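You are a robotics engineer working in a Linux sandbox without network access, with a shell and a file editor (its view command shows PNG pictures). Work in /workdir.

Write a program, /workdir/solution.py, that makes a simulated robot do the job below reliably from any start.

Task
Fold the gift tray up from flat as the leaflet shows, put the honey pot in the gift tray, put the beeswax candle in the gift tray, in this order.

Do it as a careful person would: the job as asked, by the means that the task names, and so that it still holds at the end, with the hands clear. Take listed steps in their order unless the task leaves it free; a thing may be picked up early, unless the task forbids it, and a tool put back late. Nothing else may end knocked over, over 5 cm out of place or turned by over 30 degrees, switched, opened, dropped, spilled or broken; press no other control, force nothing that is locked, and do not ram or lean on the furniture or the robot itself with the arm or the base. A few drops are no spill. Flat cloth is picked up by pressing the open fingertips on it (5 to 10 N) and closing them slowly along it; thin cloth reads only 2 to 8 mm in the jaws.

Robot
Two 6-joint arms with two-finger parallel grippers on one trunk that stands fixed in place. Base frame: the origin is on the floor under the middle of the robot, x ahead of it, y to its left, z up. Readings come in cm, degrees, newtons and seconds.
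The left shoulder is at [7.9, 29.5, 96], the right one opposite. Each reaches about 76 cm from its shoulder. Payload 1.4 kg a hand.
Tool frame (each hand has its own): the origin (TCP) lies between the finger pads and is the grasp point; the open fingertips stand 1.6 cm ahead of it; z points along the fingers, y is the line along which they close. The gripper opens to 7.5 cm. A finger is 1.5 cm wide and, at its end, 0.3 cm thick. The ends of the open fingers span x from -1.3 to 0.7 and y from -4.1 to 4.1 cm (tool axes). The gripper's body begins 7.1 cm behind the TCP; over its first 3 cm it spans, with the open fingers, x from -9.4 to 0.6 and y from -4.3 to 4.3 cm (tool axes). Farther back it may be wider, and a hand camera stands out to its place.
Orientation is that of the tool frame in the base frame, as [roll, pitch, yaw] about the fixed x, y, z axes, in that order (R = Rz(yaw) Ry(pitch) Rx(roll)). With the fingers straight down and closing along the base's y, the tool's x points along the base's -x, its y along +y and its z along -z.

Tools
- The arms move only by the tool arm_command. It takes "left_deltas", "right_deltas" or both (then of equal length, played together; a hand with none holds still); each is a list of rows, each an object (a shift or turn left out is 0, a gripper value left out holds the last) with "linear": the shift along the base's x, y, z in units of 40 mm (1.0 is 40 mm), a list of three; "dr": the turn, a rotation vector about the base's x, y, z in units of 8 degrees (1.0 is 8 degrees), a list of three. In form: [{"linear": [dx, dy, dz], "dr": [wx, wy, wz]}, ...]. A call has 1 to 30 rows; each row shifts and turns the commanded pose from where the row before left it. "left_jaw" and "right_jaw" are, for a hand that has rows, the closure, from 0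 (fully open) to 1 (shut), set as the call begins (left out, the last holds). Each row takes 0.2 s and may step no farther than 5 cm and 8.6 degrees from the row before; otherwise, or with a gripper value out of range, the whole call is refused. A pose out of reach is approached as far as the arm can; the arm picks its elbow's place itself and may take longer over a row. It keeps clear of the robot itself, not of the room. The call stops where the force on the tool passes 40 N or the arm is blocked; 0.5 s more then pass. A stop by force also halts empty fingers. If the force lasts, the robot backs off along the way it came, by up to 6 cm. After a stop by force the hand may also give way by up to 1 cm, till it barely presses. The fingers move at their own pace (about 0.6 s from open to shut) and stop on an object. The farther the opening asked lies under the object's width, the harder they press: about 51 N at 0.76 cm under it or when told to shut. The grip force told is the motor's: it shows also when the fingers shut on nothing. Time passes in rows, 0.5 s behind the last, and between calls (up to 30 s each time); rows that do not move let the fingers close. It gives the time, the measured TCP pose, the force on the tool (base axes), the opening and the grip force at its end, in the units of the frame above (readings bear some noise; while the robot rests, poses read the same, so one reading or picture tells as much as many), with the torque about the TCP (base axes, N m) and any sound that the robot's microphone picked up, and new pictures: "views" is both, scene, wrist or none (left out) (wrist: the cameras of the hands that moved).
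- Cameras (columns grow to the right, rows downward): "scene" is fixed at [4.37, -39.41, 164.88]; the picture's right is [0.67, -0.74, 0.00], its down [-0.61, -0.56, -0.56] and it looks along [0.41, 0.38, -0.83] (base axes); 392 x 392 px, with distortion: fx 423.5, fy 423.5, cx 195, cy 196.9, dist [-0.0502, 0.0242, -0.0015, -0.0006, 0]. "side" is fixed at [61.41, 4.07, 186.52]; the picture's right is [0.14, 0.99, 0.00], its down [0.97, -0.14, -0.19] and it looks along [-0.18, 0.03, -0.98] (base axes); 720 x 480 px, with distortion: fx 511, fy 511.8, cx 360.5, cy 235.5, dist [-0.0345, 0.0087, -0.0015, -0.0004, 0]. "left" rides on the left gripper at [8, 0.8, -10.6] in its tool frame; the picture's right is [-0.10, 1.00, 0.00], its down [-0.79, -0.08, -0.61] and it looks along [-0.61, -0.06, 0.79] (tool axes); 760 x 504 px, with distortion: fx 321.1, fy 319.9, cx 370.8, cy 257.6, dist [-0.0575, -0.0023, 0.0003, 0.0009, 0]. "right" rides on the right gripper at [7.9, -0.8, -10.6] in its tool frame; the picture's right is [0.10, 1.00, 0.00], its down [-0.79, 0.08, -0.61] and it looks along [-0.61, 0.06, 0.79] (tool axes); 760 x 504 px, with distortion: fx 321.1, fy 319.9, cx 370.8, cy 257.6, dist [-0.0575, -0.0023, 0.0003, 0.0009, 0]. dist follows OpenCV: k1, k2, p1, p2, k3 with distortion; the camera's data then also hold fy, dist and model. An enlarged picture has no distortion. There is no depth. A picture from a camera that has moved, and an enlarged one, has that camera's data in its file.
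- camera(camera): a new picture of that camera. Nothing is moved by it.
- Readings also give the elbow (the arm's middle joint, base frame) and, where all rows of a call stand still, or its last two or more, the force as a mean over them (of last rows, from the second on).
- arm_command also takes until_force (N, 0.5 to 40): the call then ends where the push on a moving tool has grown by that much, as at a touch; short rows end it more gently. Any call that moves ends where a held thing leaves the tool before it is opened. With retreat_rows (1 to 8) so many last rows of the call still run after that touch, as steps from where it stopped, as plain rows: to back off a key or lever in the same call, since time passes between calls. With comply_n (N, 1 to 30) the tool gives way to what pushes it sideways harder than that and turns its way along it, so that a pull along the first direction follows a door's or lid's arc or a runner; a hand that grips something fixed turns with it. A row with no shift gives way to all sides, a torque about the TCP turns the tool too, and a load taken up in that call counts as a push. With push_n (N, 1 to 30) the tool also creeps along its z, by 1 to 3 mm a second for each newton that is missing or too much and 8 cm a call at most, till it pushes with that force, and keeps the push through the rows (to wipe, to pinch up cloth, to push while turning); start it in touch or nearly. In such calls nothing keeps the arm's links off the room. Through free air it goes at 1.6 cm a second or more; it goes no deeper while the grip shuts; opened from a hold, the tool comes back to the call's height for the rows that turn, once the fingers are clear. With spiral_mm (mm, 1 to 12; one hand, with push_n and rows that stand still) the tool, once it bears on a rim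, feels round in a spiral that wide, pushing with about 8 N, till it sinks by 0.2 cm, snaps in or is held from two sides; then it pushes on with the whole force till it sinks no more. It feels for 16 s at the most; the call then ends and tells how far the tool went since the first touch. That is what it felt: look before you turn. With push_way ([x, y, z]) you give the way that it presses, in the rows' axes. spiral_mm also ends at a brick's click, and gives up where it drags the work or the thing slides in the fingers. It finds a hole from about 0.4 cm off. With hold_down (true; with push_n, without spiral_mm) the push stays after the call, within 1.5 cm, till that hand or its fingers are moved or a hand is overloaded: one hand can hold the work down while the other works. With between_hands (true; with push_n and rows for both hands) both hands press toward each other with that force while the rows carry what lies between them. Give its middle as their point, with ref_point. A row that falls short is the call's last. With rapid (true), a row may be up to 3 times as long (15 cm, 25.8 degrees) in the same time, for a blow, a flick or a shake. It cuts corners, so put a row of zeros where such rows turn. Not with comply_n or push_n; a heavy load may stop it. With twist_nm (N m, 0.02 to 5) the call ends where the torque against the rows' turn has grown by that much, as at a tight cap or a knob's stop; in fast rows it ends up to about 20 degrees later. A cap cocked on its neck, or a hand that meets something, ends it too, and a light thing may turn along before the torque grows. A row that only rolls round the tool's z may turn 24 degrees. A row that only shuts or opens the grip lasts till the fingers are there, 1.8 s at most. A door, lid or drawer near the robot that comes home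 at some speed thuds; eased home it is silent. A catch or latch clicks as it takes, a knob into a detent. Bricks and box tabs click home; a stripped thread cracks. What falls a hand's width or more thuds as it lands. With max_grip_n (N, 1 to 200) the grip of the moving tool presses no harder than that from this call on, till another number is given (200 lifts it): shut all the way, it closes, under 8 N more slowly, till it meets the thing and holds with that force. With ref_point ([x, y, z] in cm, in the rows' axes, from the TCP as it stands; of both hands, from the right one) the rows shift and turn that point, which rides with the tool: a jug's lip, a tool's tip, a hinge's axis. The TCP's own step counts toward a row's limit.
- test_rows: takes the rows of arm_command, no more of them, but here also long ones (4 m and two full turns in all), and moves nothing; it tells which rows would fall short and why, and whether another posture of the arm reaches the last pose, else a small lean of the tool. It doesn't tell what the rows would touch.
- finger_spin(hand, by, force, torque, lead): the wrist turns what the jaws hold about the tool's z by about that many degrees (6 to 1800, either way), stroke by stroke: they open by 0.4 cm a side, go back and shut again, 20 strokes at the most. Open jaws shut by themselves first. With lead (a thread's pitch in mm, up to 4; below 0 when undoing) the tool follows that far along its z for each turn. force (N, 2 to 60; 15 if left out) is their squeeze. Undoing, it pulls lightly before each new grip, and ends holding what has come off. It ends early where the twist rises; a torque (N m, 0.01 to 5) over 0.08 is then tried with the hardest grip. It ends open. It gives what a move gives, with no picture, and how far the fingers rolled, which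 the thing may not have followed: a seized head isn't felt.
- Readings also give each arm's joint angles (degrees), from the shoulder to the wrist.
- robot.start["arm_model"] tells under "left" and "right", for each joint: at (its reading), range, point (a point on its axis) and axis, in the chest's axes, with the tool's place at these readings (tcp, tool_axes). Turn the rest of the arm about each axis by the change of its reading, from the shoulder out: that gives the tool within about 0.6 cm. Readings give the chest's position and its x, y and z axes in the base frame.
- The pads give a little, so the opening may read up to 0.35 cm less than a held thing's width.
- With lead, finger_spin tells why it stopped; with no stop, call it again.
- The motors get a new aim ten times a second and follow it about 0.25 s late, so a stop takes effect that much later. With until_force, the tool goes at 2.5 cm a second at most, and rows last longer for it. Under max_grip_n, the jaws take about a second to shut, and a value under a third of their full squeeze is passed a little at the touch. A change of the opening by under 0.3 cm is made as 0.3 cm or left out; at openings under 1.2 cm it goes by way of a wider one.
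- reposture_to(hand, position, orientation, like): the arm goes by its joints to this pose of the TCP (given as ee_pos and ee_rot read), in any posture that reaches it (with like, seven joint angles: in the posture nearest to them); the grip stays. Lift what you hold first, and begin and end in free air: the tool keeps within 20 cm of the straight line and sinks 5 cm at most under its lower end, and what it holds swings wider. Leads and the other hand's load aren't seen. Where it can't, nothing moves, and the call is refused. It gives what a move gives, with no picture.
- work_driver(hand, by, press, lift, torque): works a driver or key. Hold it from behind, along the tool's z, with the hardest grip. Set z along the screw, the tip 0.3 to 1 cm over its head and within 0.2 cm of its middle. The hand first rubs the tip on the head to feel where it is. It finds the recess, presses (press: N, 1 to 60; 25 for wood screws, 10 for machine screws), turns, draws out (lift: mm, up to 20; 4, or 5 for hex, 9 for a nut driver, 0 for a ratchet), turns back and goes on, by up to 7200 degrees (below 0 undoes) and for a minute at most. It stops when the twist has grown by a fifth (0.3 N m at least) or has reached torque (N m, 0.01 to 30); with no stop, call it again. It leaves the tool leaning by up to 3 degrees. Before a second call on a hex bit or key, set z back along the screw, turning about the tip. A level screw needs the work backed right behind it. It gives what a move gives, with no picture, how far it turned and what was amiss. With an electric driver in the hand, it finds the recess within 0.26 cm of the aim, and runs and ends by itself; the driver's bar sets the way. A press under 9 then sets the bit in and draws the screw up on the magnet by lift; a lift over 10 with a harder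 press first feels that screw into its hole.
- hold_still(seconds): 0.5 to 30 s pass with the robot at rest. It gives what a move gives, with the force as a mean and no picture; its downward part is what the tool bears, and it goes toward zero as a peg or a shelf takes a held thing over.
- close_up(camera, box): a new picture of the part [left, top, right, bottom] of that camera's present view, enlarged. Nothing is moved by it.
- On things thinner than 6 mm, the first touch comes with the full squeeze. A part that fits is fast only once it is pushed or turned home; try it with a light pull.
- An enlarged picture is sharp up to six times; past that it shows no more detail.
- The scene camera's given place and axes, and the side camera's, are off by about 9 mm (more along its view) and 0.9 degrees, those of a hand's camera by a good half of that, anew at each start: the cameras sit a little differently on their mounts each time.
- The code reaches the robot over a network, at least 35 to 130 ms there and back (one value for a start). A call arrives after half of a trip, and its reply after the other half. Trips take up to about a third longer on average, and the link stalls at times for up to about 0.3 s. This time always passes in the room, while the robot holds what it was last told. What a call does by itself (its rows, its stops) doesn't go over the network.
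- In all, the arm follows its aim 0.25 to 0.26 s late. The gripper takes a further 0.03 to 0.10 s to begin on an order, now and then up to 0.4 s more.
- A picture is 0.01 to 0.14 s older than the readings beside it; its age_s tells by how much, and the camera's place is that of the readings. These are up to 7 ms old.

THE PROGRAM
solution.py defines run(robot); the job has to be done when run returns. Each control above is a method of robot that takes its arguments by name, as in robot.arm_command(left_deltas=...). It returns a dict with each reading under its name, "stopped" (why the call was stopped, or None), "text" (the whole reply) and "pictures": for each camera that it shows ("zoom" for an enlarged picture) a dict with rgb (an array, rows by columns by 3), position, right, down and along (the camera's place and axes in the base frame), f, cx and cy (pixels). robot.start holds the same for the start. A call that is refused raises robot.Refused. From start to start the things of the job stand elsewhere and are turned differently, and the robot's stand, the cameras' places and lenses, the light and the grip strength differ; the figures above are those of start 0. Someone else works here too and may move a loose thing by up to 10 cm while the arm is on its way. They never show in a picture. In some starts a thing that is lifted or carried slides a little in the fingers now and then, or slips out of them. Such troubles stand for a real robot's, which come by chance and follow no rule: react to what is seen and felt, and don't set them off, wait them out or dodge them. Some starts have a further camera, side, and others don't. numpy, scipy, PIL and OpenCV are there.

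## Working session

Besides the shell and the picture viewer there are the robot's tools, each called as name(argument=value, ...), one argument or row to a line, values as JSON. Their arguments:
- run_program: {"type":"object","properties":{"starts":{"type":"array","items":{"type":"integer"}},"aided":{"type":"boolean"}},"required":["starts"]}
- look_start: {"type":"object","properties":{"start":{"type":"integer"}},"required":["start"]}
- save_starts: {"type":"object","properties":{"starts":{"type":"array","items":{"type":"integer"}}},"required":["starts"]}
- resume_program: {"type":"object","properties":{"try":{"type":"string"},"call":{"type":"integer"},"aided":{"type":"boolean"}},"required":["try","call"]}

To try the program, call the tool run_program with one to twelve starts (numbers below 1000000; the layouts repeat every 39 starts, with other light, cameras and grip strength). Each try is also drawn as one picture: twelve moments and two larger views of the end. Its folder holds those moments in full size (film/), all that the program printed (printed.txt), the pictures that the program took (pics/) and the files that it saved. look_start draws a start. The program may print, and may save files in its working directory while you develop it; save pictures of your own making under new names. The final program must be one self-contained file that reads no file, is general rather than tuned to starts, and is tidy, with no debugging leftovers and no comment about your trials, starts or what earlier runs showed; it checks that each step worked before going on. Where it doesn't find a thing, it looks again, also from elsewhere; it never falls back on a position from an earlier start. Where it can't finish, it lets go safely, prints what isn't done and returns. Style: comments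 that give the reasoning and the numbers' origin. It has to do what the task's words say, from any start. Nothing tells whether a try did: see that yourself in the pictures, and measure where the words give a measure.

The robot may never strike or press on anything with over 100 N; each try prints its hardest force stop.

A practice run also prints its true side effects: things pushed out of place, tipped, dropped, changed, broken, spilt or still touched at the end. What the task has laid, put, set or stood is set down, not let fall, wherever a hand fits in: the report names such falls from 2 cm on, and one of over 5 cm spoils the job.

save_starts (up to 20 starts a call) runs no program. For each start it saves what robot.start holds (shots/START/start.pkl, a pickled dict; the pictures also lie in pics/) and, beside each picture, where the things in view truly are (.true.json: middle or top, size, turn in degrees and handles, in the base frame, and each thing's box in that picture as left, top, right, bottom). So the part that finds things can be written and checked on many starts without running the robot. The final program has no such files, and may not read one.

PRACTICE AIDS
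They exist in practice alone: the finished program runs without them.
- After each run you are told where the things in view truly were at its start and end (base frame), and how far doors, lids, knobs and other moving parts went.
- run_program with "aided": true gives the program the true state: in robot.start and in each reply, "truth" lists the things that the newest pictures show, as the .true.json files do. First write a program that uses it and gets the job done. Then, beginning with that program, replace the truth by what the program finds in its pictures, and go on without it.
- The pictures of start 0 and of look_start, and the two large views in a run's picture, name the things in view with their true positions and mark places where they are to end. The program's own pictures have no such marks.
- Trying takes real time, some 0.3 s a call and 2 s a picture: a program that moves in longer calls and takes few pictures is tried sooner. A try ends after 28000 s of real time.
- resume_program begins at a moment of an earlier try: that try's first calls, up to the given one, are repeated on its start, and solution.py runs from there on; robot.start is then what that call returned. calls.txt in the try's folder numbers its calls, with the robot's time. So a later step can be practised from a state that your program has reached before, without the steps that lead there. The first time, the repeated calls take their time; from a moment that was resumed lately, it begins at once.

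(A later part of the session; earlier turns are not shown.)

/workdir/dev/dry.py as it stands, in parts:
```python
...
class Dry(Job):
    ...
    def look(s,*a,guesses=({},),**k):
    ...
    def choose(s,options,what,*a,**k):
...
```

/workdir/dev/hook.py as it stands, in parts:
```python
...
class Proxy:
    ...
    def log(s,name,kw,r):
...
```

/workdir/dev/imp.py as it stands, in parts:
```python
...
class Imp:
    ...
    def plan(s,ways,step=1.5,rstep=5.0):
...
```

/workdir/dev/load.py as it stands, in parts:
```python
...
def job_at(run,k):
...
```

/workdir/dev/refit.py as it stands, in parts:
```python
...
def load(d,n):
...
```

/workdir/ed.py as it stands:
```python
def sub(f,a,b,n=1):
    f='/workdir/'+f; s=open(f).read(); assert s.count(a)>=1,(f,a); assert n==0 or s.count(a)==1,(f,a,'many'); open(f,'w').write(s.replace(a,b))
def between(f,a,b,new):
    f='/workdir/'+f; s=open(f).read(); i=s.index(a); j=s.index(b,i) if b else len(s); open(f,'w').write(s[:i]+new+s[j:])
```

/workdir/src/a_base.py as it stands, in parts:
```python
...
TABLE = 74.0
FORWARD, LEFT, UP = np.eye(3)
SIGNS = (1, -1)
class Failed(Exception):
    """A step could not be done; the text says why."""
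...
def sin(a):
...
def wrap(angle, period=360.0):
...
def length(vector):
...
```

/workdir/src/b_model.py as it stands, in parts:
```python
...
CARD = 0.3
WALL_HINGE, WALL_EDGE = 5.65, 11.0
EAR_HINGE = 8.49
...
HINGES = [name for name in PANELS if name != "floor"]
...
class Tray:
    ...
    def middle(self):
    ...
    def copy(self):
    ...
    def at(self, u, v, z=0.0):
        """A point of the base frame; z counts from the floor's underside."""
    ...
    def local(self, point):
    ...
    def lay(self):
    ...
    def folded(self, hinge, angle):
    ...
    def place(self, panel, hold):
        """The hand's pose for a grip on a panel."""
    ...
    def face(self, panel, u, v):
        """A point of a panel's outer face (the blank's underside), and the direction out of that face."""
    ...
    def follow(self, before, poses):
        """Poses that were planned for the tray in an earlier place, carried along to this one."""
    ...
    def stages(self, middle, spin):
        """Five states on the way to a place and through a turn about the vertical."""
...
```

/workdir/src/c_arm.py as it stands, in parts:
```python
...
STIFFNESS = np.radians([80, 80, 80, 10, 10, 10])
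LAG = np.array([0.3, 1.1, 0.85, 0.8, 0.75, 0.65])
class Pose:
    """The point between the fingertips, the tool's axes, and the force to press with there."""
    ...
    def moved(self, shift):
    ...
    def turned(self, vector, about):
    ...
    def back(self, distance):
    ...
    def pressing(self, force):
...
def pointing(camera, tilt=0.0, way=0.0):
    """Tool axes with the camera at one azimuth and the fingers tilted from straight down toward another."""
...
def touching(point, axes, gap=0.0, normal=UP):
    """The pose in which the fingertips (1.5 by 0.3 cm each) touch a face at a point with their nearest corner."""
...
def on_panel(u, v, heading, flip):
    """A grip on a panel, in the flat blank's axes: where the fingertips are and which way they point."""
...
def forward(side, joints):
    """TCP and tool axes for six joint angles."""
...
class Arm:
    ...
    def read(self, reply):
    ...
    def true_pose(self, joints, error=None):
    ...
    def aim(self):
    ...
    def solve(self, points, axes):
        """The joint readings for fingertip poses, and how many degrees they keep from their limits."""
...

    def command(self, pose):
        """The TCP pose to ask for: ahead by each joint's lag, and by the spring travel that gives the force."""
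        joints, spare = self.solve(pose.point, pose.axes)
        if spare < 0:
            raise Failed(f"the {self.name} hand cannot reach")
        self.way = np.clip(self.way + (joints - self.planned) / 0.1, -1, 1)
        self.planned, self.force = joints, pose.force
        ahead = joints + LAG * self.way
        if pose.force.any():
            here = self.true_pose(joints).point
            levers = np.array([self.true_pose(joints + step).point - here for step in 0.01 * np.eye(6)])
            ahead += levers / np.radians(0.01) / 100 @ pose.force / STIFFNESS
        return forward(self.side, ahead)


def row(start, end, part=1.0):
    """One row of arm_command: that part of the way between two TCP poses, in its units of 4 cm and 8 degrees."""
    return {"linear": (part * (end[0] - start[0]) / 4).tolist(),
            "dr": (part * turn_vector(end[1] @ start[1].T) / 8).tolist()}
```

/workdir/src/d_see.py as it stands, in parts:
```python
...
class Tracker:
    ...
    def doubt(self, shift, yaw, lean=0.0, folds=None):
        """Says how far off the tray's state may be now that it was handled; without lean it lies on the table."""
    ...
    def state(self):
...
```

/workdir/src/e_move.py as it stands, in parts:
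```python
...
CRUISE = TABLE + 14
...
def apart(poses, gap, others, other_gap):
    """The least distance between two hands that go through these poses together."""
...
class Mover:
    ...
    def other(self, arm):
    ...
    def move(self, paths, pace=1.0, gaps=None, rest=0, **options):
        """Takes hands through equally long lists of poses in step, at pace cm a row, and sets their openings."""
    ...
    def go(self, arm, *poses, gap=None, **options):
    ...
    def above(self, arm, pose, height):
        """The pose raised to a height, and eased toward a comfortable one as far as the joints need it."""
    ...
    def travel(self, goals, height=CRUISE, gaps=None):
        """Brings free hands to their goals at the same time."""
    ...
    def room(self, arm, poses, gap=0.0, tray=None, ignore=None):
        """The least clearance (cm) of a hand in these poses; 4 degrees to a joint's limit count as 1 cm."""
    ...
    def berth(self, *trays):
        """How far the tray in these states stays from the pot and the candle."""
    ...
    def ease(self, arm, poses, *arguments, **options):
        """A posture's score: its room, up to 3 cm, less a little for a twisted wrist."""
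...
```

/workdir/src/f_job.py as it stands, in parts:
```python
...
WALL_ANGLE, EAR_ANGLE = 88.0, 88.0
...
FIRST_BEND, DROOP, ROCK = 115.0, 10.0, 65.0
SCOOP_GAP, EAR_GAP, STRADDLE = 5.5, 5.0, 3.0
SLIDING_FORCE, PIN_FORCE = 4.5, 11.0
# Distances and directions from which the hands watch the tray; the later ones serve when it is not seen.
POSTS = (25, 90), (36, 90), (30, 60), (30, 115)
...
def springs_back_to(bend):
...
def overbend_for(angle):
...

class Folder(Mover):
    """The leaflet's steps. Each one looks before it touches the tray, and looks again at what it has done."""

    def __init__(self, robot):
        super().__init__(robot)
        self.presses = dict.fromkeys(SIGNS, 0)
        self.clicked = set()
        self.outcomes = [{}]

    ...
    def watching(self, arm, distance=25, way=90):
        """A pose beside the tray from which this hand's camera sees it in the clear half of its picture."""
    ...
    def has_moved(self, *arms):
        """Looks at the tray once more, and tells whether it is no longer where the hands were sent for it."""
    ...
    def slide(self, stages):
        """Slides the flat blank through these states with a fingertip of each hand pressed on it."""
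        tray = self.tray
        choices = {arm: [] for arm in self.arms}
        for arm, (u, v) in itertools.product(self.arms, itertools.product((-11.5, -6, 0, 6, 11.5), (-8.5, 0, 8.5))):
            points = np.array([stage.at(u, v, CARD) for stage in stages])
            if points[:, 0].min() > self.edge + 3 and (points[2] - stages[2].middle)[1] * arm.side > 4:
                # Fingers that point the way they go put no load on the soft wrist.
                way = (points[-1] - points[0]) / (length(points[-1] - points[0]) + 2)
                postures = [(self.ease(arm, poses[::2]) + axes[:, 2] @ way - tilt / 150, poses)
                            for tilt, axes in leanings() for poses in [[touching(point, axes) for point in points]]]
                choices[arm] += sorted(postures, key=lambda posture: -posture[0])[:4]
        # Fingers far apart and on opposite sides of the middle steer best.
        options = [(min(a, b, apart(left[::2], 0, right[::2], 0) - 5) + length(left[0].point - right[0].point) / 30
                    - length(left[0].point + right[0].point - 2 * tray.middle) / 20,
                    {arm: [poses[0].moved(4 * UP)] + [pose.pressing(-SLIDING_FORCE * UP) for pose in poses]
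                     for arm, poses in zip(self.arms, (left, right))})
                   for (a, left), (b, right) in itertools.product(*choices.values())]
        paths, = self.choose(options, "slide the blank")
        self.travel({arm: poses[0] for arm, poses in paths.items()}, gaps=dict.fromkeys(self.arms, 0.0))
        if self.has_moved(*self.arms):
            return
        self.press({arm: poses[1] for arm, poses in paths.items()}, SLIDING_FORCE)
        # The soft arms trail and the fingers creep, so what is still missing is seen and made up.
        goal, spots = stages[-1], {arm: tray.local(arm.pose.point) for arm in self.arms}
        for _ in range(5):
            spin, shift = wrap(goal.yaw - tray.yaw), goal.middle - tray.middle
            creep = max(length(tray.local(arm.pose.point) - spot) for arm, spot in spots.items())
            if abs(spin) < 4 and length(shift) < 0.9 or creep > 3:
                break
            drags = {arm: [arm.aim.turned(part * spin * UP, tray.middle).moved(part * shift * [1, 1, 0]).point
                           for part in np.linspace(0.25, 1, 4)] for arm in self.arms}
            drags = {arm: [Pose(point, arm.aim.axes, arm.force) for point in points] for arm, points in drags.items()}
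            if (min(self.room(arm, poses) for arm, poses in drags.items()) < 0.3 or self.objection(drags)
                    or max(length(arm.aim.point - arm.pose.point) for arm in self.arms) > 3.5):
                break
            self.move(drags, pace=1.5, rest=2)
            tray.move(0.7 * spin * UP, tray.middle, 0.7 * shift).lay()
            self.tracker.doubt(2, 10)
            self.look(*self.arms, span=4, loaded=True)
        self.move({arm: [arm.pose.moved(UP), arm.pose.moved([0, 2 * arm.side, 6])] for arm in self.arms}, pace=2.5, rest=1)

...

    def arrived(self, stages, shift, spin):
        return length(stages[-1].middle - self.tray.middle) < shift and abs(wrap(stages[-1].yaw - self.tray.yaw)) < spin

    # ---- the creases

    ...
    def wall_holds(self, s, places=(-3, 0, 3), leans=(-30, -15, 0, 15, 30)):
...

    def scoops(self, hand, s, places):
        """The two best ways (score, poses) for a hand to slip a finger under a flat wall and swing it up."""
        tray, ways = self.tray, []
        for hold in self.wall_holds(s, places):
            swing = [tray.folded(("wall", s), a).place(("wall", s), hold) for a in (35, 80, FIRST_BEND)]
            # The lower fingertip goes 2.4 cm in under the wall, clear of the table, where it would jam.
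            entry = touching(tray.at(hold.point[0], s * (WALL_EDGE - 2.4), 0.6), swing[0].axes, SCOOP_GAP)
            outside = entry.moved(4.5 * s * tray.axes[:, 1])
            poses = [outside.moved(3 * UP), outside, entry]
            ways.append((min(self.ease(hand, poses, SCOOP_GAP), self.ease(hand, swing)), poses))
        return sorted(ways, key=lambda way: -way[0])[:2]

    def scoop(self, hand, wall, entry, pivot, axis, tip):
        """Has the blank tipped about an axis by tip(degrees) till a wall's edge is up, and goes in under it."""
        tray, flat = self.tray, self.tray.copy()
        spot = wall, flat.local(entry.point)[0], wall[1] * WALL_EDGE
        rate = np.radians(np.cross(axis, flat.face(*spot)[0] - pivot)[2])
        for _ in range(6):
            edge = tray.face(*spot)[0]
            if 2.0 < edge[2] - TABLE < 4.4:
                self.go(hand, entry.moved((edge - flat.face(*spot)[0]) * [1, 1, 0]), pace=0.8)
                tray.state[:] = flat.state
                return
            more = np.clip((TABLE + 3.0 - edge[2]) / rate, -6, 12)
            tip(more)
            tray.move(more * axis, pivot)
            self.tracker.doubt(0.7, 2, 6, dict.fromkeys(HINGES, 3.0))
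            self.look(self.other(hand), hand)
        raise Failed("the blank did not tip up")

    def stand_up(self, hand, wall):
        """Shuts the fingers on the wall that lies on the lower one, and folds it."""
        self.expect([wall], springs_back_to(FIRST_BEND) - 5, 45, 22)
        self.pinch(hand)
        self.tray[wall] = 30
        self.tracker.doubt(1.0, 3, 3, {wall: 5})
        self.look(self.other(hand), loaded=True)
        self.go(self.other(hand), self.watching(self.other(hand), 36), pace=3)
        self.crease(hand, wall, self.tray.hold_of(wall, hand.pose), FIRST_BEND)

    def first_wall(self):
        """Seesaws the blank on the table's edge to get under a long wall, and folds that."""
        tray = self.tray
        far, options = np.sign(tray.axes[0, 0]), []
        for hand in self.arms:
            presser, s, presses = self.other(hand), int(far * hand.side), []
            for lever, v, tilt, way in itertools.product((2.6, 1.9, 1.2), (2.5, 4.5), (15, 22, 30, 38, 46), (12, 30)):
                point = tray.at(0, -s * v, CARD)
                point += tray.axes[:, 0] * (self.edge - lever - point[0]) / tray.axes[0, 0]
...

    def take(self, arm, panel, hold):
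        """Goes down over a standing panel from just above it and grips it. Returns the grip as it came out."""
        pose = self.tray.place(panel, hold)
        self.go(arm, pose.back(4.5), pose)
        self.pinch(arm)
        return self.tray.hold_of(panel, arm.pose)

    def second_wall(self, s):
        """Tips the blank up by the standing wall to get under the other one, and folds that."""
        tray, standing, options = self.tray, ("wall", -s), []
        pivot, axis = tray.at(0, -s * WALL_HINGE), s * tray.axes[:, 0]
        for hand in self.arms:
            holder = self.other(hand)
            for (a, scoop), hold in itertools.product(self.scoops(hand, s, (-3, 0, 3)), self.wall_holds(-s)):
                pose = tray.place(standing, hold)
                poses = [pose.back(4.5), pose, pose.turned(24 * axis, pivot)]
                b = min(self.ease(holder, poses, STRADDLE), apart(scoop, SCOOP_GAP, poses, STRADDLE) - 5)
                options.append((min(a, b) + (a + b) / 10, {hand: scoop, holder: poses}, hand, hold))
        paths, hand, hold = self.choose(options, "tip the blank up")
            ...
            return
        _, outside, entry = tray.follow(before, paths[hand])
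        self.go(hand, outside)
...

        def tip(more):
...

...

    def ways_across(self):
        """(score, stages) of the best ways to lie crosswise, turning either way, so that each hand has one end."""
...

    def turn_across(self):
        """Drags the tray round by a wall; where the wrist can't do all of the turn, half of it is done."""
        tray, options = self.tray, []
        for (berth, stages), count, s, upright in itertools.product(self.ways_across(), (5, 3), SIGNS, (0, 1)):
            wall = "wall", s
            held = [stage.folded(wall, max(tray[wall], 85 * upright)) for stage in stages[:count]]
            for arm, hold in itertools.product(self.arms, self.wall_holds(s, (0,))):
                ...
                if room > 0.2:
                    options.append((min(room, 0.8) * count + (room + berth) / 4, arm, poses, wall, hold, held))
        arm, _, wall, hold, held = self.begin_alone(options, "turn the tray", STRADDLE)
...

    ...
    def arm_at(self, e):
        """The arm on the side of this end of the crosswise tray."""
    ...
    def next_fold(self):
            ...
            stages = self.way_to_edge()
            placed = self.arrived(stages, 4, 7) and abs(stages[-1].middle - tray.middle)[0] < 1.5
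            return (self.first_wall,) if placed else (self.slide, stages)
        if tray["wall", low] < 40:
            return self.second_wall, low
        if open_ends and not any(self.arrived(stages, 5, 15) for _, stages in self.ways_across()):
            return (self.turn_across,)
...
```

```bash
cd /workdir && cat > /tmp/d.py <<'P'
exec(open('/workdir/dev/load.py').read())
j=job_at('050_start0',9); j.placed={}
tray=j.tray; print(j.things,j.edge)
def best(e,s,show=False):
    arm=j.arm_at(e); ear=('ear',e,s); angles=np.linspace(max(tray[ear],20),overbend_for(EAR_ANGLE),5); out=[]
    for lean,flip in itertools.product((-30,-15,0,15,30),SIGNS):
        hold=on_panel(e*(EAR_HINGE+3.7),s*(WALL_HINGE+2.5),lean-90*s,flip)
        swing=[tray.folded(ear,a).place(ear,hold) for a in angles]; astride=Pose(tray.place(ear,hold).point,swing[0].axes)
        a=j.ease(arm,[astride.moved(4.5*UP),astride],EAR_GAP,tray); r1=np.array(j.rooms); b=j.ease(arm,swing,0.3,tray,ear); out.append(min(a,b))
        if show: print(lean,flip,r1,np.array(j.rooms))
    return max(out)
best(1,1,True)
for dx in (8,10,12,14,16,18):
    row_=[]
    for dy in range(-4,-31,-3):
        j.things['beeswax candle']=tray.middle+[dx,dy,0]; row_.append('%4.1f/%-4.1f'%(best(1,1),j.berth(tray)))
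    print(dx,*row_)
P
python3 /tmp/d.py
```

```text
(35.3,0.1,0.0) y-90.7 W83/86 E-10/-10/-7/-12 O-1/1/2/-1/2/2
{'honey pot': array([49.6, 49. , 74. ]), 'beeswax candle': array([ 48.6, -13.3,  74. ])} 27.79999999999992
-30 1 [14.7  9.6 20.6 56.3 -0.3 21.8  8.   3.7] [ 4.3  9.8  7.4 41.2  3.7 23.6  5.7  1.9]
-30 -1 [-1.5  7.4 18.7 57.5  0.9 24.1  7.9  3.9] [-13.2   7.6   8.5  40.2   5.   26.    3.3   2.9]
-15 1 [10.5 12.1 21.9 53.  -0.8 20.7  7.5  2.8] [ 6.1 12.4 10.7 43.   3.4 22.6  7.3  1.5]
-15 -1 [-2.1 10.2 19.7 53.5  0.8 22.7  8.6  3.7] [-13.1  10.4  11.4  42.8   4.4  24.    5.6   2.4]
0 1 [ 6.1 11.3 23.7 49.9 -0.8 19.7  6.6  1.9] [ 7.7 11.5 14.7 45.5  3.3 21.5  6.5  0.2]
0 -1 [-3.2 11.6 20.9 49.6  0.1 21.6  8.2  3.7] [-13.1  11.8  14.4  45.    4.   20.5   6.6   1.8]
15 1 [ 1.   9.4 24.7 47.2 -0.5 18.6  5.1  1.3] [ 2.2  9.1 18.8 47.2  1.7 16.9  4.9 -0.1]
15 -1 [-4.5 11.9 22.1 46.2 -0.5 20.8  7.9  2.8] [-13.2  11.5  17.7  46.1   3.6  17.6   7.2   1.1]
30 1 [-5.5  6.4 25.2 42.7 -0.1 17.4  2.9  0.1] [-5.4  6.  22.8 42.7 -1.4 13.1  2.9 -0.7]
30 -1 [-6.1  8.4 23.2 43.5 -0.8 19.6  6.2  1.9] [-13.4   7.9  21.1  43.5   0.5  15.6   5.   -0. ]
8 -0.6/-0.8  0.1/-0.8 -0.2/-1.0 -1.0/-1.3 -0.1/-0.1  1.4/0.5   1.8/1.1   1.8/3.2   1.8/5.9 
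10  1.1/1.2   1.6/1.2  -0.3/1.0  -1.6/0.7  -0.3/1.3   1.4/2.5   1.8/2.9   1.8/4.5   1.8/6.9 
12  1.8/3.2   1.8/3.2   0.4/3.0  -1.5/2.7   0.2/3.1   1.4/4.5   1.8/4.8   1.8/6.1   1.8/8.1 
14  1.8/5.2   1.8/5.2   1.7/5.0   0.4/4.7   0.8/4.9   1.8/6.3   1.8/6.7   1.8/7.8   1.8/9.5 
16  1.8/7.2   1.8/7.2   1.8/6.9   1.8/6.7   1.8/6.9   1.8/8.0   1.8/8.7   1.8/9.6   1.8/11.1
18  1.8/9.2   1.8/9.2   1.8/8.9   1.8/8.7   1.8/8.8   1.8/9.8   1.8/10.7  1.8/11.4  1.8/12.7
```

```bash
cd /workdir && python3 - <<'P'
exec(open('/workdir/ed.py').read())
# --- placement
between('src/f_job.py','    def ways_across(','    def turn_across','''    def comfort(self, tray):
        """How well a crosswise tray lies: the hands need 7 cm round it, and work best in the middle at x = 35."""
        return min(self.berth(tray), 7) / 3 - abs(tray.middle[1]) / 14 - abs(tray.middle[0] - 35) / 8

    def ways_across(self):
        """The stages of the best ways to lie crosswise, turning either way, so that each hand has one end."""
        places = list(itertools.product(np.maximum([32, 35, 38], self.edge + 7), range(-8, 15, 2)))
        return [max((self.tray.stages(place, spin) for place in places),
                    key=lambda plan: min(self.berth(*plan[1:]), 3) + self.comfort(plan[-1]))
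                for spin in wrap(np.array([90, -90]) - self.tray.yaw) if abs(spin) < 110]

    def lies_across(self):
        return (abs(wrap(self.tray.yaw - 90, 180)) < 15
                and all(self.comfort(stages[-1]) < self.comfort(self.tray) + 0.5 for stages in self.ways_across()))

''')
sub('src/f_job.py','''        for (berth, stages), count, s, upright in itertools.product(self.ways_across(), (5, 3), SIGNS, (0, 1)):
            wall = "wall", s
''','''        for stages, count, s, upright in itertools.product(self.ways_across(), (5, 3), SIGNS, (0, 1)):
            wall, berth = ("wall", s), min(self.berth(*stages[1:]), 3)
''')
sub('src/f_job.py','''                    options.append((min(room, 0.8) * count + (room + berth) / 4, arm, poses, wall, hold, held))''',
'''                    score = min(room, 0.8) * count + (room + berth + self.comfort(stages[-1])) / 4
                    options.append((score, arm, poses, wall, hold, held))''')
sub('src/f_job.py','''        if open_ends and not any(self.arrived(stages, 5, 15) for _, stages in self.ways_across()):''','''        if open_ends and not self.lies_across():''')
sub('src/f_job.py','''    def arrived(self, stages, shift, spin):
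        return length(stages[-1].middle - self.tray.middle) < shift and abs(wrap(stages[-1].yaw - self.tray.yaw)) < spin

''','')
sub('src/f_job.py','''            placed = self.arrived(stages, 4, 7) and abs(stages[-1].middle - tray.middle)[0] < 1.5
            return (self.first_wall,) if placed else (self.slide, stages)''','''            there = (abs(stages[-1].middle - tray.middle)[:2] < [1.5, 4]).all() and abs(wrap(tray.yaw, 180)) < 7
            return (self.first_wall,) if there else (self.slide, stages)''')
# --- slide with friction
between('src/c_arm.py','    def command(','def row(','''    def levers(self, joints):
        """How far the fingertips go for each joint's turn, in m per radian."""
        here = self.true_pose(joints).point
        return np.array([self.true_pose(joints + step).point - here for step in 0.01 * np.eye(6)]) / np.radians(1)

    def digs_in(self, pose, way):
        """By how many N a finger on the table presses harder for each N that holds it back along a way."""
        levers = self.levers(self.solve(pose.point, pose.axes)[0])
        give = levers.T @ (levers / STIFFNESS[:, None])
        return give[2] @ way / give[2, 2]

    def command(self, pose):
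        """The TCP pose to ask for: ahead by each joint's lag, and by the spring travel that gives the force."""
        joints, spare = self.solve(pose.point, pose.axes)
        if spare < 0:
            raise Failed(f"the {self.name} hand cannot reach")
        self.way = np.clip(self.way + (joints - self.planned) / 0.1, -1, 1)
        self.planned, self.force = joints, pose.force
        springs = self.levers(joints) @ pose.force / STIFFNESS if pose.force.any() else 0
        return forward(self.side, joints + LAG * self.way + springs)


''')
between('src/f_job.py','                # Fingers that point the way','        # Fingers far apart','''                # A finger that digs in as it is held back jams, and one that lifts loses the card.
                way = (points[-1] - points[0]) / (length(points[-1] - points[0]) + 1)
                postures = [(self.ease(arm, poses[::2]) - abs(arm.digs_in(poses[2], way)) - tilt / 150, poses)
                            for tilt, axes in leanings() for poses in [[touching(point, axes) for point in points]]]
                choices[arm] += sorted(postures, key=lambda posture: -posture[0])[:4]
''')
sub('src/f_job.py','''                    {arm: [poses[0].moved(4 * UP)] + [pose.pressing(-SLIDING_FORCE * UP) for pose in poses]
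''','''                    {arm: [poses[0].moved(4 * UP), poses[0], *dragging(poses)]
''')
between('src/f_job.py','            drags = {arm: [arm.aim.turned','            if (min(self.room(arm, poses) for arm','''            drags = {arm: dragging([Pose(arm.aim.turned(part * spin * UP, tray.middle).point + part * shift * [1, 1, 0],
                                         arm.aim.axes) for part in np.linspace(0, 1, 6)]) for arm in self.arms}
''')
sub('src/f_job.py','tray.move(0.7 * spin * UP, tray.middle, 0.7 * shift).lay()','tray.move(0.85 * spin * UP, tray.middle, 0.85 * shift).lay()')
sub('src/f_job.py','''class Folder(Mover):''','''def dragging(poses):
    """The poses after the first, each with the force that presses the card down and overcomes its friction."""
    return [pose.pressing(SLIDING_FORCE * (FRICTION * way / (length(way) + 0.05) - UP))
            for pose, way in zip(poses[1:], np.diff([pose.point for pose in poses], axis=0))]


class Folder(Mover):''')
sub('src/f_job.py','''SLIDING_FORCE, PIN_FORCE = 4.5, 11.0
''','''SLIDING_FORCE, PIN_FORCE = 5.0, 11.0
# The card's friction on the table, and the moment (N cm) of the blank's weight about the table's edge.
FRICTION, TIPPING_MOMENT = 0.55, 3.6
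''')
# --- seesaw
between('src/f_job.py','    def scoops(','    def stand_up','''    def scoops(self, hand, s, places):
        """The two best ways (score, poses) for a hand to slip a finger under a flat wall and swing it up."""
        tray, wall, ways = self.tray, ("wall", s), []
        for hold in self.wall_holds(s, places):
            swing = [tray.folded(wall, a).place(wall, hold) for a in (35, 80, FIRST_BEND, springs_back_to(FIRST_BEND))]
            # The lower fingertip goes 2.4 cm in under the wall, clear of the table, where it would jam.
            entry = touching(tray.at(hold.point[0], s * (WALL_EDGE - 2.4), 0.6), swing[0].axes, SCOOP_GAP)
            outside = entry.moved(4.5 * s * tray.axes[:, 1])
            poses = [outside.moved(3 * UP), outside, entry]
            ways.append((min(self.ease(hand, poses, SCOOP_GAP), self.ease(hand, swing)),
                         poses + swing[1:] + [swing[-1].back(4.5)]))
        return sorted(ways, key=lambda way: -way[0])[:3]

    def standing_by(self, helper, poses):
        """A helping hand's poses, and then its way out to where it watches the other hand swing a wall."""
        return poses + [poses[0], self.above(helper, poses[0], CRUISE)] + [self.watching(helper, 36)] * 2

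    def scoop(self, hand, wall, entry, pivot, axis, tip):
        """Has the blank tipped about an axis by tip(degrees) till a wall's edge is up, and goes in under it."""
        tray, flat = self.tray, self.tray.copy()
        spot = wall, flat.local(entry.point)[0], wall[1] * WALL_EDGE
        rate = np.radians(np.cross(axis, flat.face(*spot)[0] - pivot)[2])
        # The edge should be 2 cm up; the fingertip just gets under it at 1.4.
        for least in 2.0, 2.0, 1.8, 1.6, 1.4, 1.4:
            edge = tray.face(*spot)[0]
            if least < edge[2] - TABLE < 4.4:
                self.go(hand, entry.moved((edge - flat.face(*spot)[0]) * [1, 1, 0]), pace=0.8)
                tray.state[:] = flat.state
                return
            more = np.clip((TABLE + 3.0 - edge[2]) / rate, -6, 12)
            tip(more)
            tray.move(more * axis, pivot)
            self.tracker.doubt(0.7, 2, 6, dict.fromkeys(HINGES, 3.0))
            self.look(self.other(hand), hand)
        raise Failed("the blank did not tip up")

''')
between('src/f_job.py','    def first_wall(','    def take(','''    def seesaw_presses(self, presser, s):
        """(score, poses, lever) for pressing the end flap down beyond the table's edge, off its side s."""
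        tray = self.tray
        for lever, v, tilt in itertools.product((2.6, 1.9, 1.3, 0.9, 0.6), (2.5, 4.5), (15, 21, 26, 30)):
            point = tray.at(0, -s * v, CARD)
            point += tray.axes[:, 0] * (self.edge - lever - point[0]) / tray.axes[0, 0]
            touch = touching(point, pointing(180, tilt, 180))
            poses = [touch.moved([3.5, 0, 3]), touch, touch.moved(-0.25 * lever * UP).pressing(-TIPPING_MOMENT / lever * UP)]
            # The robot's guard lets a hand nearer the more it leans back, but from 21 degrees on
            # the gripper's wide root is in the way of the rising blank.
            tcp = forward(presser.side, presser.solve(touch.point, touch.axes)[0])[0]
            shy = max(18.4 - 0.08 * tilt - tcp[0], 0)
            yield min(self.ease(presser, poses), 1.2) + np.log(lever) / 2 - max(tilt - 21, 0) / 20 - shy + 1, poses, lever

    def first_wall(self):
        """Seesaws the blank on the table's edge to get under a long wall, and folds that."""
        far, options = np.sign(self.tray.axes[0, 0]), []
        for hand in self.arms:
            presser, s = self.other(hand), int(far * hand.side)
            for (a, scoop), (b, press, lever) in itertools.product(self.scoops(hand, s, (3 * far, 5.5 * far)),
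                                                                   self.seesaw_presses(presser, s)):
                a = min(a, apart(scoop[1:3], SCOOP_GAP, press[1:], 0) - 3, 2)
                options.append((min(a + b, 3 * a), {hand: scoop, presser: self.standing_by(presser, press)},
                                hand, ("wall", s), lever))
        paths, hand, wall, lever = self.choose(options, "seesaw the blank")
        presser = self.other(hand)
        self.travel({arm: poses[0] for arm, poses in paths.items()}, gaps={hand: SCOOP_GAP, presser: 0})
        if self.has_moved(*self.arms):
            return
        self.move({arm: poses[1:2] for arm, poses in paths.items()}, pace=0.5)

        def tip(more):
            force = np.clip(TIPPING_MOMENT / lever * more / 10 - presser.force[2], 0, 12)
            self.go(presser, presser.aim.moved(-lever * sin(more) * UP).pressing(-force * UP), pace=0.3, rest=1)

        self.scoop(hand, wall, paths[hand][2], np.array([self.edge, 0, TABLE]), -LEFT, tip)
        self.go(presser, paths[presser][1].moved(0.7 * UP), paths[presser][0], pace=0.5)
        self.travel({presser: self.watching(presser)})
        self.stand_up(hand, wall)

''')
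sub('src/f_job.py','''apart(scoop, SCOOP_GAP, poses, STRADDLE) - 5)
                options.append((min(a, b) + (a + b) / 10, {hand: scoop, holder: poses}, hand, hold))''','''apart(scoop[:3], SCOOP_GAP, poses, STRADDLE) - 5)
                options.append((min(a, b) + (a + b) / 10, {hand: scoop, holder: self.standing_by(holder, poses)}, hand, hold))''')
sub('src/f_job.py','_, outside, entry = tray.follow(before, paths[hand])','outside, entry = tray.follow(before, paths[hand][1:3])')
sub('src/f_job.py','"""The two best ways (score, poses) for a hand','"""The three best ways (score, poses) for a hand')
P
python3 mk.py 45; cat dev/dry.py | sed -n 1,60p; time python3 dev/dry.py 60 0 23
```

```text
# dry run of the planning on all layouts: the tray does what the program expects
exec(open('/workdir/dev/tfit.py').read())
import traceback
LAY=np.load('/workdir/layouts.npy')
class Dry(Job):
    def __init__(s,k,verbose):
        class R: start=pickle.load(open(f'/workdir/shots/{k}/start.pkl','rb'))
        Job.__init__(s,R); s.k=k; s.log=[]; s.verbose=verbose; s.rows=0
        _,edge,dx,y,yaw,px,py,cx,cy,*_=LAY[k]; s.edge=edge
        s.tray.state[[0,1,5]]=edge+dx,y,wrap(yaw,180)
        s.things={'honey pot':np.array([edge+px,py,74]),'beeswax candle':np.array([edge+cx,cy,74])}
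        rng=np.random.default_rng(k+SEED)
        for a in s.arms: a.error[6:12]=rng.normal(size=6)*[1,1,1,1.5,1.5,2]*0.8
        s.travel({a:Pose([34,30*a.side,CRUISE+4],pointing(180)) for a in s.arms})
    def call(s,control,**kw):
        for a in s.arms:
            a.measured=a.planned.copy()
            if a.name+'_jaw' in kw: a.gap=max(0.2,7.5*(1-kw[a.name+'_jaw']))
        s.rows+=max([len(v) for k,v in kw.items() if 'deltas' in k]+[0])+2.5+5*kw.get('seconds',0)
        s.heard+='click'
        return {'stopped':None}
    def look(s,*a,guesses=({},),**k):
        s.looks=getattr(s,'looks',0)+len(a)
        for h,x in guesses[0].items(): s.tray[h]=x
        return []
    def picture(s,arm): return None,None
    def notice(s,*a,**k): return list(s.things)
    def holds(s,*a): return True
    def peek(s,arm): pass
    def objection(s,paths): return next((a.name+" hand" for a,p in paths.items() if s.spare(a,p)<0.5),"")
    def choose(s,options,what,*a,**k):
        options=list(options); t=time.time()
        r=Job.choose(s,options,what,*a,**k); best=max(o[0] for o in options)
        s.log.append('%s %.1f'%(what.split()[0],best))
        if s.verbose: print('   ',what,len(options),'%.1f'%best,[x for x in r[1:] if isinstance(x,(tuple,int,float))],*[f'{arm.name[0]} {p[-1].point} cam{angle_of(*p[-1].axes[:2,0]):.0f} tilt{np.degrees(np.arccos(-p[-1].axes[2,2])):.0f} way{angle_of(*p[-1].axes[:2,2]):.0f}' for arm,p in r[0].items()])
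        return r
SEED=0
def find_table_edge(*a): return None
if __name__=='__main__':
    k1=int(sys.argv[1]); ks=[int(x) for x in sys.argv[2:]] or range(39)
    for k in ks:
        t=time.time(); j=Dry(k,len(ks)<3)
        try:
            for _ in range(k1):
                step=j.next_step()
                if not step: break
                step[0](*step[1:]); j.review()
            r='ok'
        except Failed as e:
            r='FAILED '+str(e)
            if len(ks)<3: traceback.print_exc()
        print(k,'e%.0f'%j.edge,'(%.0f,%.0f)'%tuple(j.tray.middle[:2]),r,'|',', '.join(j.log),'| %.0fs cpu %.0fs'%(j.rows*0.2,time.time()-t),flush=True)
    slide the blank 240 2.5 [] l [48.  12.5 74.3] cam180 tilt0 way0 r [36.66 -4.18 74.65] cam-131 tilt28 way0
    slide the blank 144 2.9 [] l [44.   12.21 74.37] cam180 tilt14 way-90 r [37.79 -4.29 74.37] cam-135 tilt14 way135
    seesaw the blank 240 4.7 [('wall', 1), 2.6] l [42.95 12.19 80.3 ] cam-174 tilt27 way-55 r [ 37.67 -16.42 103.64] cam167 tilt32 way86
    tip the blank up 180 3.4 [] r [34.49 -4.17 80.3 ] cam174 tilt27 way55 l [ 37.67  24.45 103.64] cam-165 tilt22 way-63
    turn the tray 34 5.4 [('wall', 1)] l [27.3  15.16 80.06] cam-97 tilt31 way-30 r [ 37.67 -16.42 103.64] cam167 tilt32 way86
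    push a wall over 1056 2.8 [] r [33.15 11.38 76.72] cam141 tilt35 way90 l [39.19 18.76 74.65] cam-176 tilt28 way-45
    push a wall over 908 2.6 [] r [38.63 11.04 76.48] cam141 tilt35 way90 l [33.5  18.71 74.37] cam180 tilt14 way-90
    fold an ear 592 2.4 [] l [32.22 19.35 76.72] cam122 tilt2 way-0 r [34.    2.76 74.44] cam180 tilt28 way90
    fold an ear 444 2.1 [] l [39.78 19.35 76.72] cam-123 tilt29 way61 r [38.    2.76 74.44] cam180 tilt28 way90
0 e29 (36,14) FAILED no posture was found to fold an ear | slide 2.5, slide 2.9, seesaw 4.7, tip 3.4, turn 5.4, push 2.8, push 2.6, fold 2.4, fold 2.1 | 254s cpu 5s
    slide the blank 480 3.7 [] l [25.47 13.91 74.48] cam135 tilt14 way135 r [ 35.5  -13.91  74.48] cam-135 tilt14 way-135
    slide the blank 192 3.4 [] l [24.68  9.22 74.48] cam136 tilt14 way90 r [41.77 -8.22 74.48] cam-179 tilt14 way135
    seesaw the blank 240 3.9 [('wall', 1), 0.6] l [35.47  8.14 80.3 ] cam-175 tilt27 way-56 r [ 30.04 -20.39 103.64] cam167 tilt32 way86
    tip the blank up 180 3.5 [] r [30.88 -8.18 80.44] cam179 tilt22 way89 l [ 30.04  20.48 103.64] cam-166 tilt26 way-74
    turn the tray 20 4.0 [('wall', 1)] l [28.65 10.65 79.66] cam-150 tilt40 way-97 r [ 30.04 -20.39 103.64] cam167 tilt32 way86
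    turn the tray 22 5.6 [('wall', 1)] l [26.51  8.25 79.66] cam75 tilt40 way-52 r [ 32.04 -17.42 103.64] cam168 tilt35 way90
    push a wall over 1128 2.8 [] r [32.15  3.38 76.72] cam141 tilt35 way90 l [38.19 10.76 74.65] cam-176 tilt28 way-45
    push a wall over 1122 2.7 [] r [38.    3.25 76.62] cam180 tilt35 way90 l [32.5  10.34 74.65] cam90 tilt28 way-90
    fold an ear 764 2.4 [] l [31.22 11.35 76.72] cam122 tilt14 way115 r [33.19 -5.31 74.44] cam135 tilt28 way45
    fold an ear 573 2.1 [] l [38.78 11.35 76.72] cam-123 tilt29 way61 r [37.   -5.24 74.44] cam180 tilt28 way90
    fold an ear 324 2.8 [] r [31.22  0.65 76.72] cam-122 tilt14 way-115 l [36.31 17.26 74.65] cam176 tilt28 way-135
    fold an ear 486 2.5 [] r [38.78  0.65 76.72] cam123 tilt29 way-61 l [37.   17.24 74.44] cam180 tilt28 way-90
    rock the tray 96 2.0 [('wall', 1)] l [29.27 13.32 83.04] cam91 tilt45 way-87 r [ 34.03 -14.44 103.64] cam168 tilt35 way90
    rock the tray 96 0.3 [('wall', -1)] r [40.73 -0.05 85.76] cam-98 tilt85 way92 l [ 34.03  26.44 103.64] cam-165 tilt19 way-50
    roll an end 201 0.8 [] l [35.  13.9 74.8] cam-180 tilt0 way0 r [33.19  2.24 74.65] cam176 tilt28 way45
    roll an end 204 0.7 [] r [35.  -1.9 74.8] cam180 tilt0 way0 l [33.19  9.76 74.65] cam-176 tilt28 way-45
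    put the honey pot in the tray 572 2.8 [] l [35.   9.6 76.6] cam100 tilt0 way0 r [ 34.03 -14.44 103.64] cam168 tilt35 way90
    put the beeswax candle in the tray 572 1.9 [] r [35.03  2.54 75.02] cam-100 tilt12 way80 l [ 34.03  26.44 103.64] cam-165 tilt19 way-50
23 e16 (35,6) ok | slide 3.7, slide 3.4, seesaw 3.9, tip 3.5, turn 4.0, turn 5.6, push 2.8, push 2.7, fold 2.4, fold 2.1, fold 2.8, fold 2.5, rock 2.0, rock 0.3, roll 0.8, roll 0.7, put 2.8, put 1.9 | 568s cpu 8sTraceback (most recent call last):
  File "/workdir/dev/dry.py", line 47, in <module>
    step[0](*step[1:]); j.review()
    ~~~~~~~^^^^^^^^^^^
  File "/workdir/src/f_job.py", line 465, in fold_ear
    taken = self.pin(works, [(-e * u, v) for u in places for v in (-2, 2)], tray, "fold an ear", EAR_GAP)
  File "/workdir/src/f_job.py", line 406, in pin
    paths, worker, *more = self.choose(options, what)
                           ~~~~~~~~~~~^^^^^^^^^^^^^^^
  File "/workdir/dev/dry.py", line 33, in choose
    r=Job.choose(s,options,what,*a,**k); best=max(o[0] for o in options)
  File "/workdir/src/e_move.py", line 236, in choose
    raise Failed(f"no posture was found to {what}")
Failed: no posture was found to fold an ear

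real	0m13.213s
user	0m13.337s
sys	0m0.056s
```

```bash
cd /workdir && wc -l src/*.py && cat src/a_base.py src/b_model.py
```

```text
   56 src/a_base.py
  175 src/b_model.py
  162 src/c_arm.py
  364 src/d_see.py
  286 src/e_move.py
  571 src/f_job.py
  158 src/g_fill.py
 1772 total
import collections
import contextlib
import copy
import itertools

import cv2
import numpy as np
from scipy import ndimage
from scipy.spatial.transform import Rotation

# Lengths are in cm, angles in degrees, forces in N. TABLE is the top's nominal height: the
# calibration shifts each arm's frame until the flat blank lies at it.
TABLE = 74.0
FORWARD, LEFT, UP = np.eye(3)
SIGNS = (1, -1)


class Failed(Exception):
    """A step could not be done; the text says why."""


class Slipped(Failed):
    """The robot ended a move because what it held has left the fingers."""


def sin(a):
    return np.sin(np.radians(a))


def cos(a):
    return np.cos(np.radians(a))


def angle_of(x, y):
    return np.degrees(np.arctan2(y, x))


def unit(azimuth):
    return np.array([cos(azimuth), sin(azimuth), 0.0])


def turn(vector):
    """Rotation matrix of a rotation vector in degrees."""
    return cv2.Rodrigues(np.radians(np.asarray(vector, float)))[0]


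def turn_vector(matrix):
    return Rotation.from_matrix(matrix).as_rotvec(degrees=True)


def wrap(angle, period=360.0):
    return (angle + period / 2) % period - period / 2


def length(vector):
    return np.linalg.norm(vector, axis=-1)


# ---------------------------------------------------------------- the tray's shape

# The blank as measured flat, in cm from the floor's middle: u runs along it, v across it.
CARD = 0.3
WALL_HINGE, WALL_EDGE = 5.65, 11.0
EAR_HINGE = 8.49
OUTER_HINGE, TOP_HINGE, INNER_HINGE, INNER_EDGE = 8.83, 14.14, 14.81, 20.0
END_HEIGHT = TOP_HINGE - OUTER_HINGE + CARD


def make_panels():
    """name -> (parent, hinge point, hinge axis, outline, cut edges as runs of corners)."""
    floor = [(8.8, 5.65), (-8.8, 5.65), (-8.8, -5.65), (8.8, -5.65)]
    panels = {"floor": (None, None, None, floor, [])}
    for s in SIGNS:
        wall = [(8.58, s * WALL_HINGE), (8.58, s * WALL_EDGE), (-8.58, s * WALL_EDGE), (-8.58, s * WALL_HINGE)]
        panels["wall", s] = ("floor", (0, s * WALL_HINGE), (s, 0), wall, [wall[1:3]])
        for e in SIGNS:
            ear = [(e * u, s * v) for u, v in ((8.58, 10.78), (11.3, 10.6), (13.8, 9.25), (13.8, 6.35),
                                               (13.45, 6.0), (8.58, 6.0))]
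            panels["ear", e, s] = (("wall", s), (e * EAR_HINGE, 0), (0, -e), ear, [ear])
    for e in SIGNS:
        parent = "floor"
        for name, u0, u1, v0, v1 in (("outer", OUTER_HINGE, TOP_HINGE, 5.8, 5.8),
                                     ("top", TOP_HINGE, INNER_HINGE, 5.4, 5.4),
                                     ("inner", INNER_HINGE, INNER_EDGE, 5.35, 5.13)):
            box = [(e * u0, v0), (e * u1, v1), (e * u1, -v1), (e * u0, -v0)]
            cuts = [] if name == "top" else [box[:2], box[2:]]
            if name == "inner":
                cuts += [[(e * u, v0), (e * u, v1)] for u, v0, v1 in (
                    (u1, -1.8, 1.8), (u1, 4.2, 5.1), (u1, -4.2, -5.1), (20.33, 2.2, 3.8), (20.33, -2.2, -3.8))]
            panels[name, e] = (parent, (e * u0, 0), (0, -e), box, cuts)
            parent = (name, e)
    return panels


PANELS = make_panels()
HINGES = [name for name in PANELS if name != "floor"]
RIMS = {name: np.concatenate([np.linspace([*a, 0], [*b, 0], int(length(np.subtract(a, b))) + 1, endpoint=False)
                              for a, b in zip(outline, outline[1:] + outline[:1])])
        for name, (_, _, _, outline, _) in PANELS.items()}


def make_edge_points(spacing=0.45):
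    """Points along every cut edge and floor slot: panel number, place, direction out of the card."""
    number, place, outward = [], [], []

    def add(k, a, b, inside):
        a, b = np.array(a), np.array(b)
        length = np.linalg.norm(b - a)
        normal = np.array([b[1] - a[1], a[0] - b[0]]) / length
        normal *= np.sign(normal @ (a - inside))
        count = int(length / spacing)
        for t in (np.arange(count) + 0.5) / max(count, 1):
            number.append(k)
            place.append([*(a + t * (b - a)), 0.0])
            outward.append([*normal, 0.0])

    for k, (_, _, _, outline, cuts) in enumerate(PANELS.values()):
        for run in cuts:
            for a, b in zip(run, run[1:]):
                add(k, a, b, np.mean(outline, 0))
    for e in SIGNS:
        for s in SIGNS:
            add(0, (e * 8.0, s * 1.9), (e * 8.0, s * 4.1), np.zeros(2))
            add(0, (e * 8.0, s * 1.8), (e * 8.46, s * 1.8), np.zeros(2))
            add(0, (e * 8.0, s * 4.17), (e * 8.46, s * 4.17), np.array([0, s * 9.0]))
    return np.array(number), np.array(place), np.array(outward)


EDGE_PANEL, EDGE_PLACE, EDGE_OUT = make_edge_points()


class Tray:
    """The tray's state as one vector: middle (3), lean (2), direction of u (1), then each crease's angle."""

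    def __init__(self, state):
        self.state = state

    @property
    def middle(self):
        return self.state[:3].copy()

    @property
    def yaw(self):
        return self.state[5]

    @property
    def axes(self):
        return turn([*self.state[3:5], 0]) @ turn(self.yaw * UP)

    def __getitem__(self, hinge):
        return self.state[6 + HINGES.index(hinge)]

    def __setitem__(self, hinge, angle):
        self.state[6 + HINGES.index(hinge)] = angle

    def copy(self):
        return Tray(self.state.copy())

    def at(self, u, v, z=0.0):
        """A point of the base frame; z counts from the floor's underside."""
        return self.state[:3] + self.axes @ [u, v, z]

    def local(self, point):
        return (point - self.state[:3]) @ self.axes

    def move(self, vector=np.zeros(3), about=np.zeros(3), shift=np.zeros(3)):
        """Turns the whole tray about a point, then shifts it."""
        axes = turn(vector) @ self.axes
        self.state[:3] = about + turn(vector) @ (self.state[:3] - about) + shift
        lean = np.cross(UP, axes[:, 2]) / np.sinc(np.arccos(min(axes[2, 2], 1.0)) / np.pi)
        self.state[3:5] = np.degrees(lean[:2])
        self.state[5] = angle_of(*(turn(-np.degrees(lean)) @ axes)[:2, 0])
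        return self

    def lay(self):
        self.state[2:5] = TABLE, 0.0, 0.0
        return self

    def folded(self, hinge, angle):
        tray = self.copy()
        tray[hinge] = angle
        return tray

    def frame(self, panel):
        return [part[1 + HINGES.index(panel)] for part in self.frames()]

    def place(self, panel, hold):
        """The hand's pose for a grip on a panel."""
        rotation, shift = self.frame(panel)
        return Pose(rotation @ hold.point + shift, rotation @ hold.axes)

    def face(self, panel, u, v):
        """A point of a panel's outer face (the blank's underside), and the direction out of that face."""
        rotation, shift = self.frame(panel)
        return rotation @ [u, v, -CARD / 2] + shift, -rotation[:, 2]

    def follow(self, before, poses):
        """Poses that were planned for the tray in an earlier place, carried along to this one."""
        spin = wrap(self.yaw - before.yaw) * UP
        return [pose.turned(spin, before.middle).moved(self.middle - before.middle) for pose in poses]

    def hold_of(self, panel, pose):
        """The grip that a hand in this pose has on a panel."""
        rotation, shift = self.frame(panel)
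        axes = rotation.T @ pose.axes
        return on_panel(*((pose.point - shift) @ rotation)[:2], angle_of(*axes[:2, 2]), np.sign(axes[2, 1]))

    def frames(self):
        """Each panel's rotation and shift, from the flat blank's middle plane into the base frame."""
        frames = {"floor": (self.axes, self.at(0, 0, CARD / 2))}
        for name, angle in zip(HINGES, self.state[6:]):
            parent, point, axis = PANELS[name][:3]
            point, fold = np.array([*point, 0.0]), turn(np.array([*axis, 0.0]) * angle)
            rotation, shift = frames[parent]
            frames[name] = (rotation @ fold, shift + rotation @ (point - fold @ point))
        return np.array([r for r, _ in frames.values()]), np.array([t for _, t in frames.values()])

    def outlines(self):
        """The corners of every panel in the base frame."""
        return [np.c_[panel[3], np.zeros(len(panel[3]))] @ rotation.T + shift
                for rotation, shift, panel in zip(*self.frames(), PANELS.values())]

    def rim(self, without=None):
        """Points along the panels' outlines."""
        return np.concatenate([RIMS[name] @ rotation.T + shift
                               for name, rotation, shift in zip(PANELS, *self.frames()) if name != without])

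    def stages(self, middle, spin):
        """Five states on the way to a place and through a turn about the vertical."""
        shift = np.array([*middle[:2], TABLE]) - self.middle
        return [self.copy().move(part * spin * UP, self.middle, part * shift) for part in np.linspace(0, 1, 5)]
```

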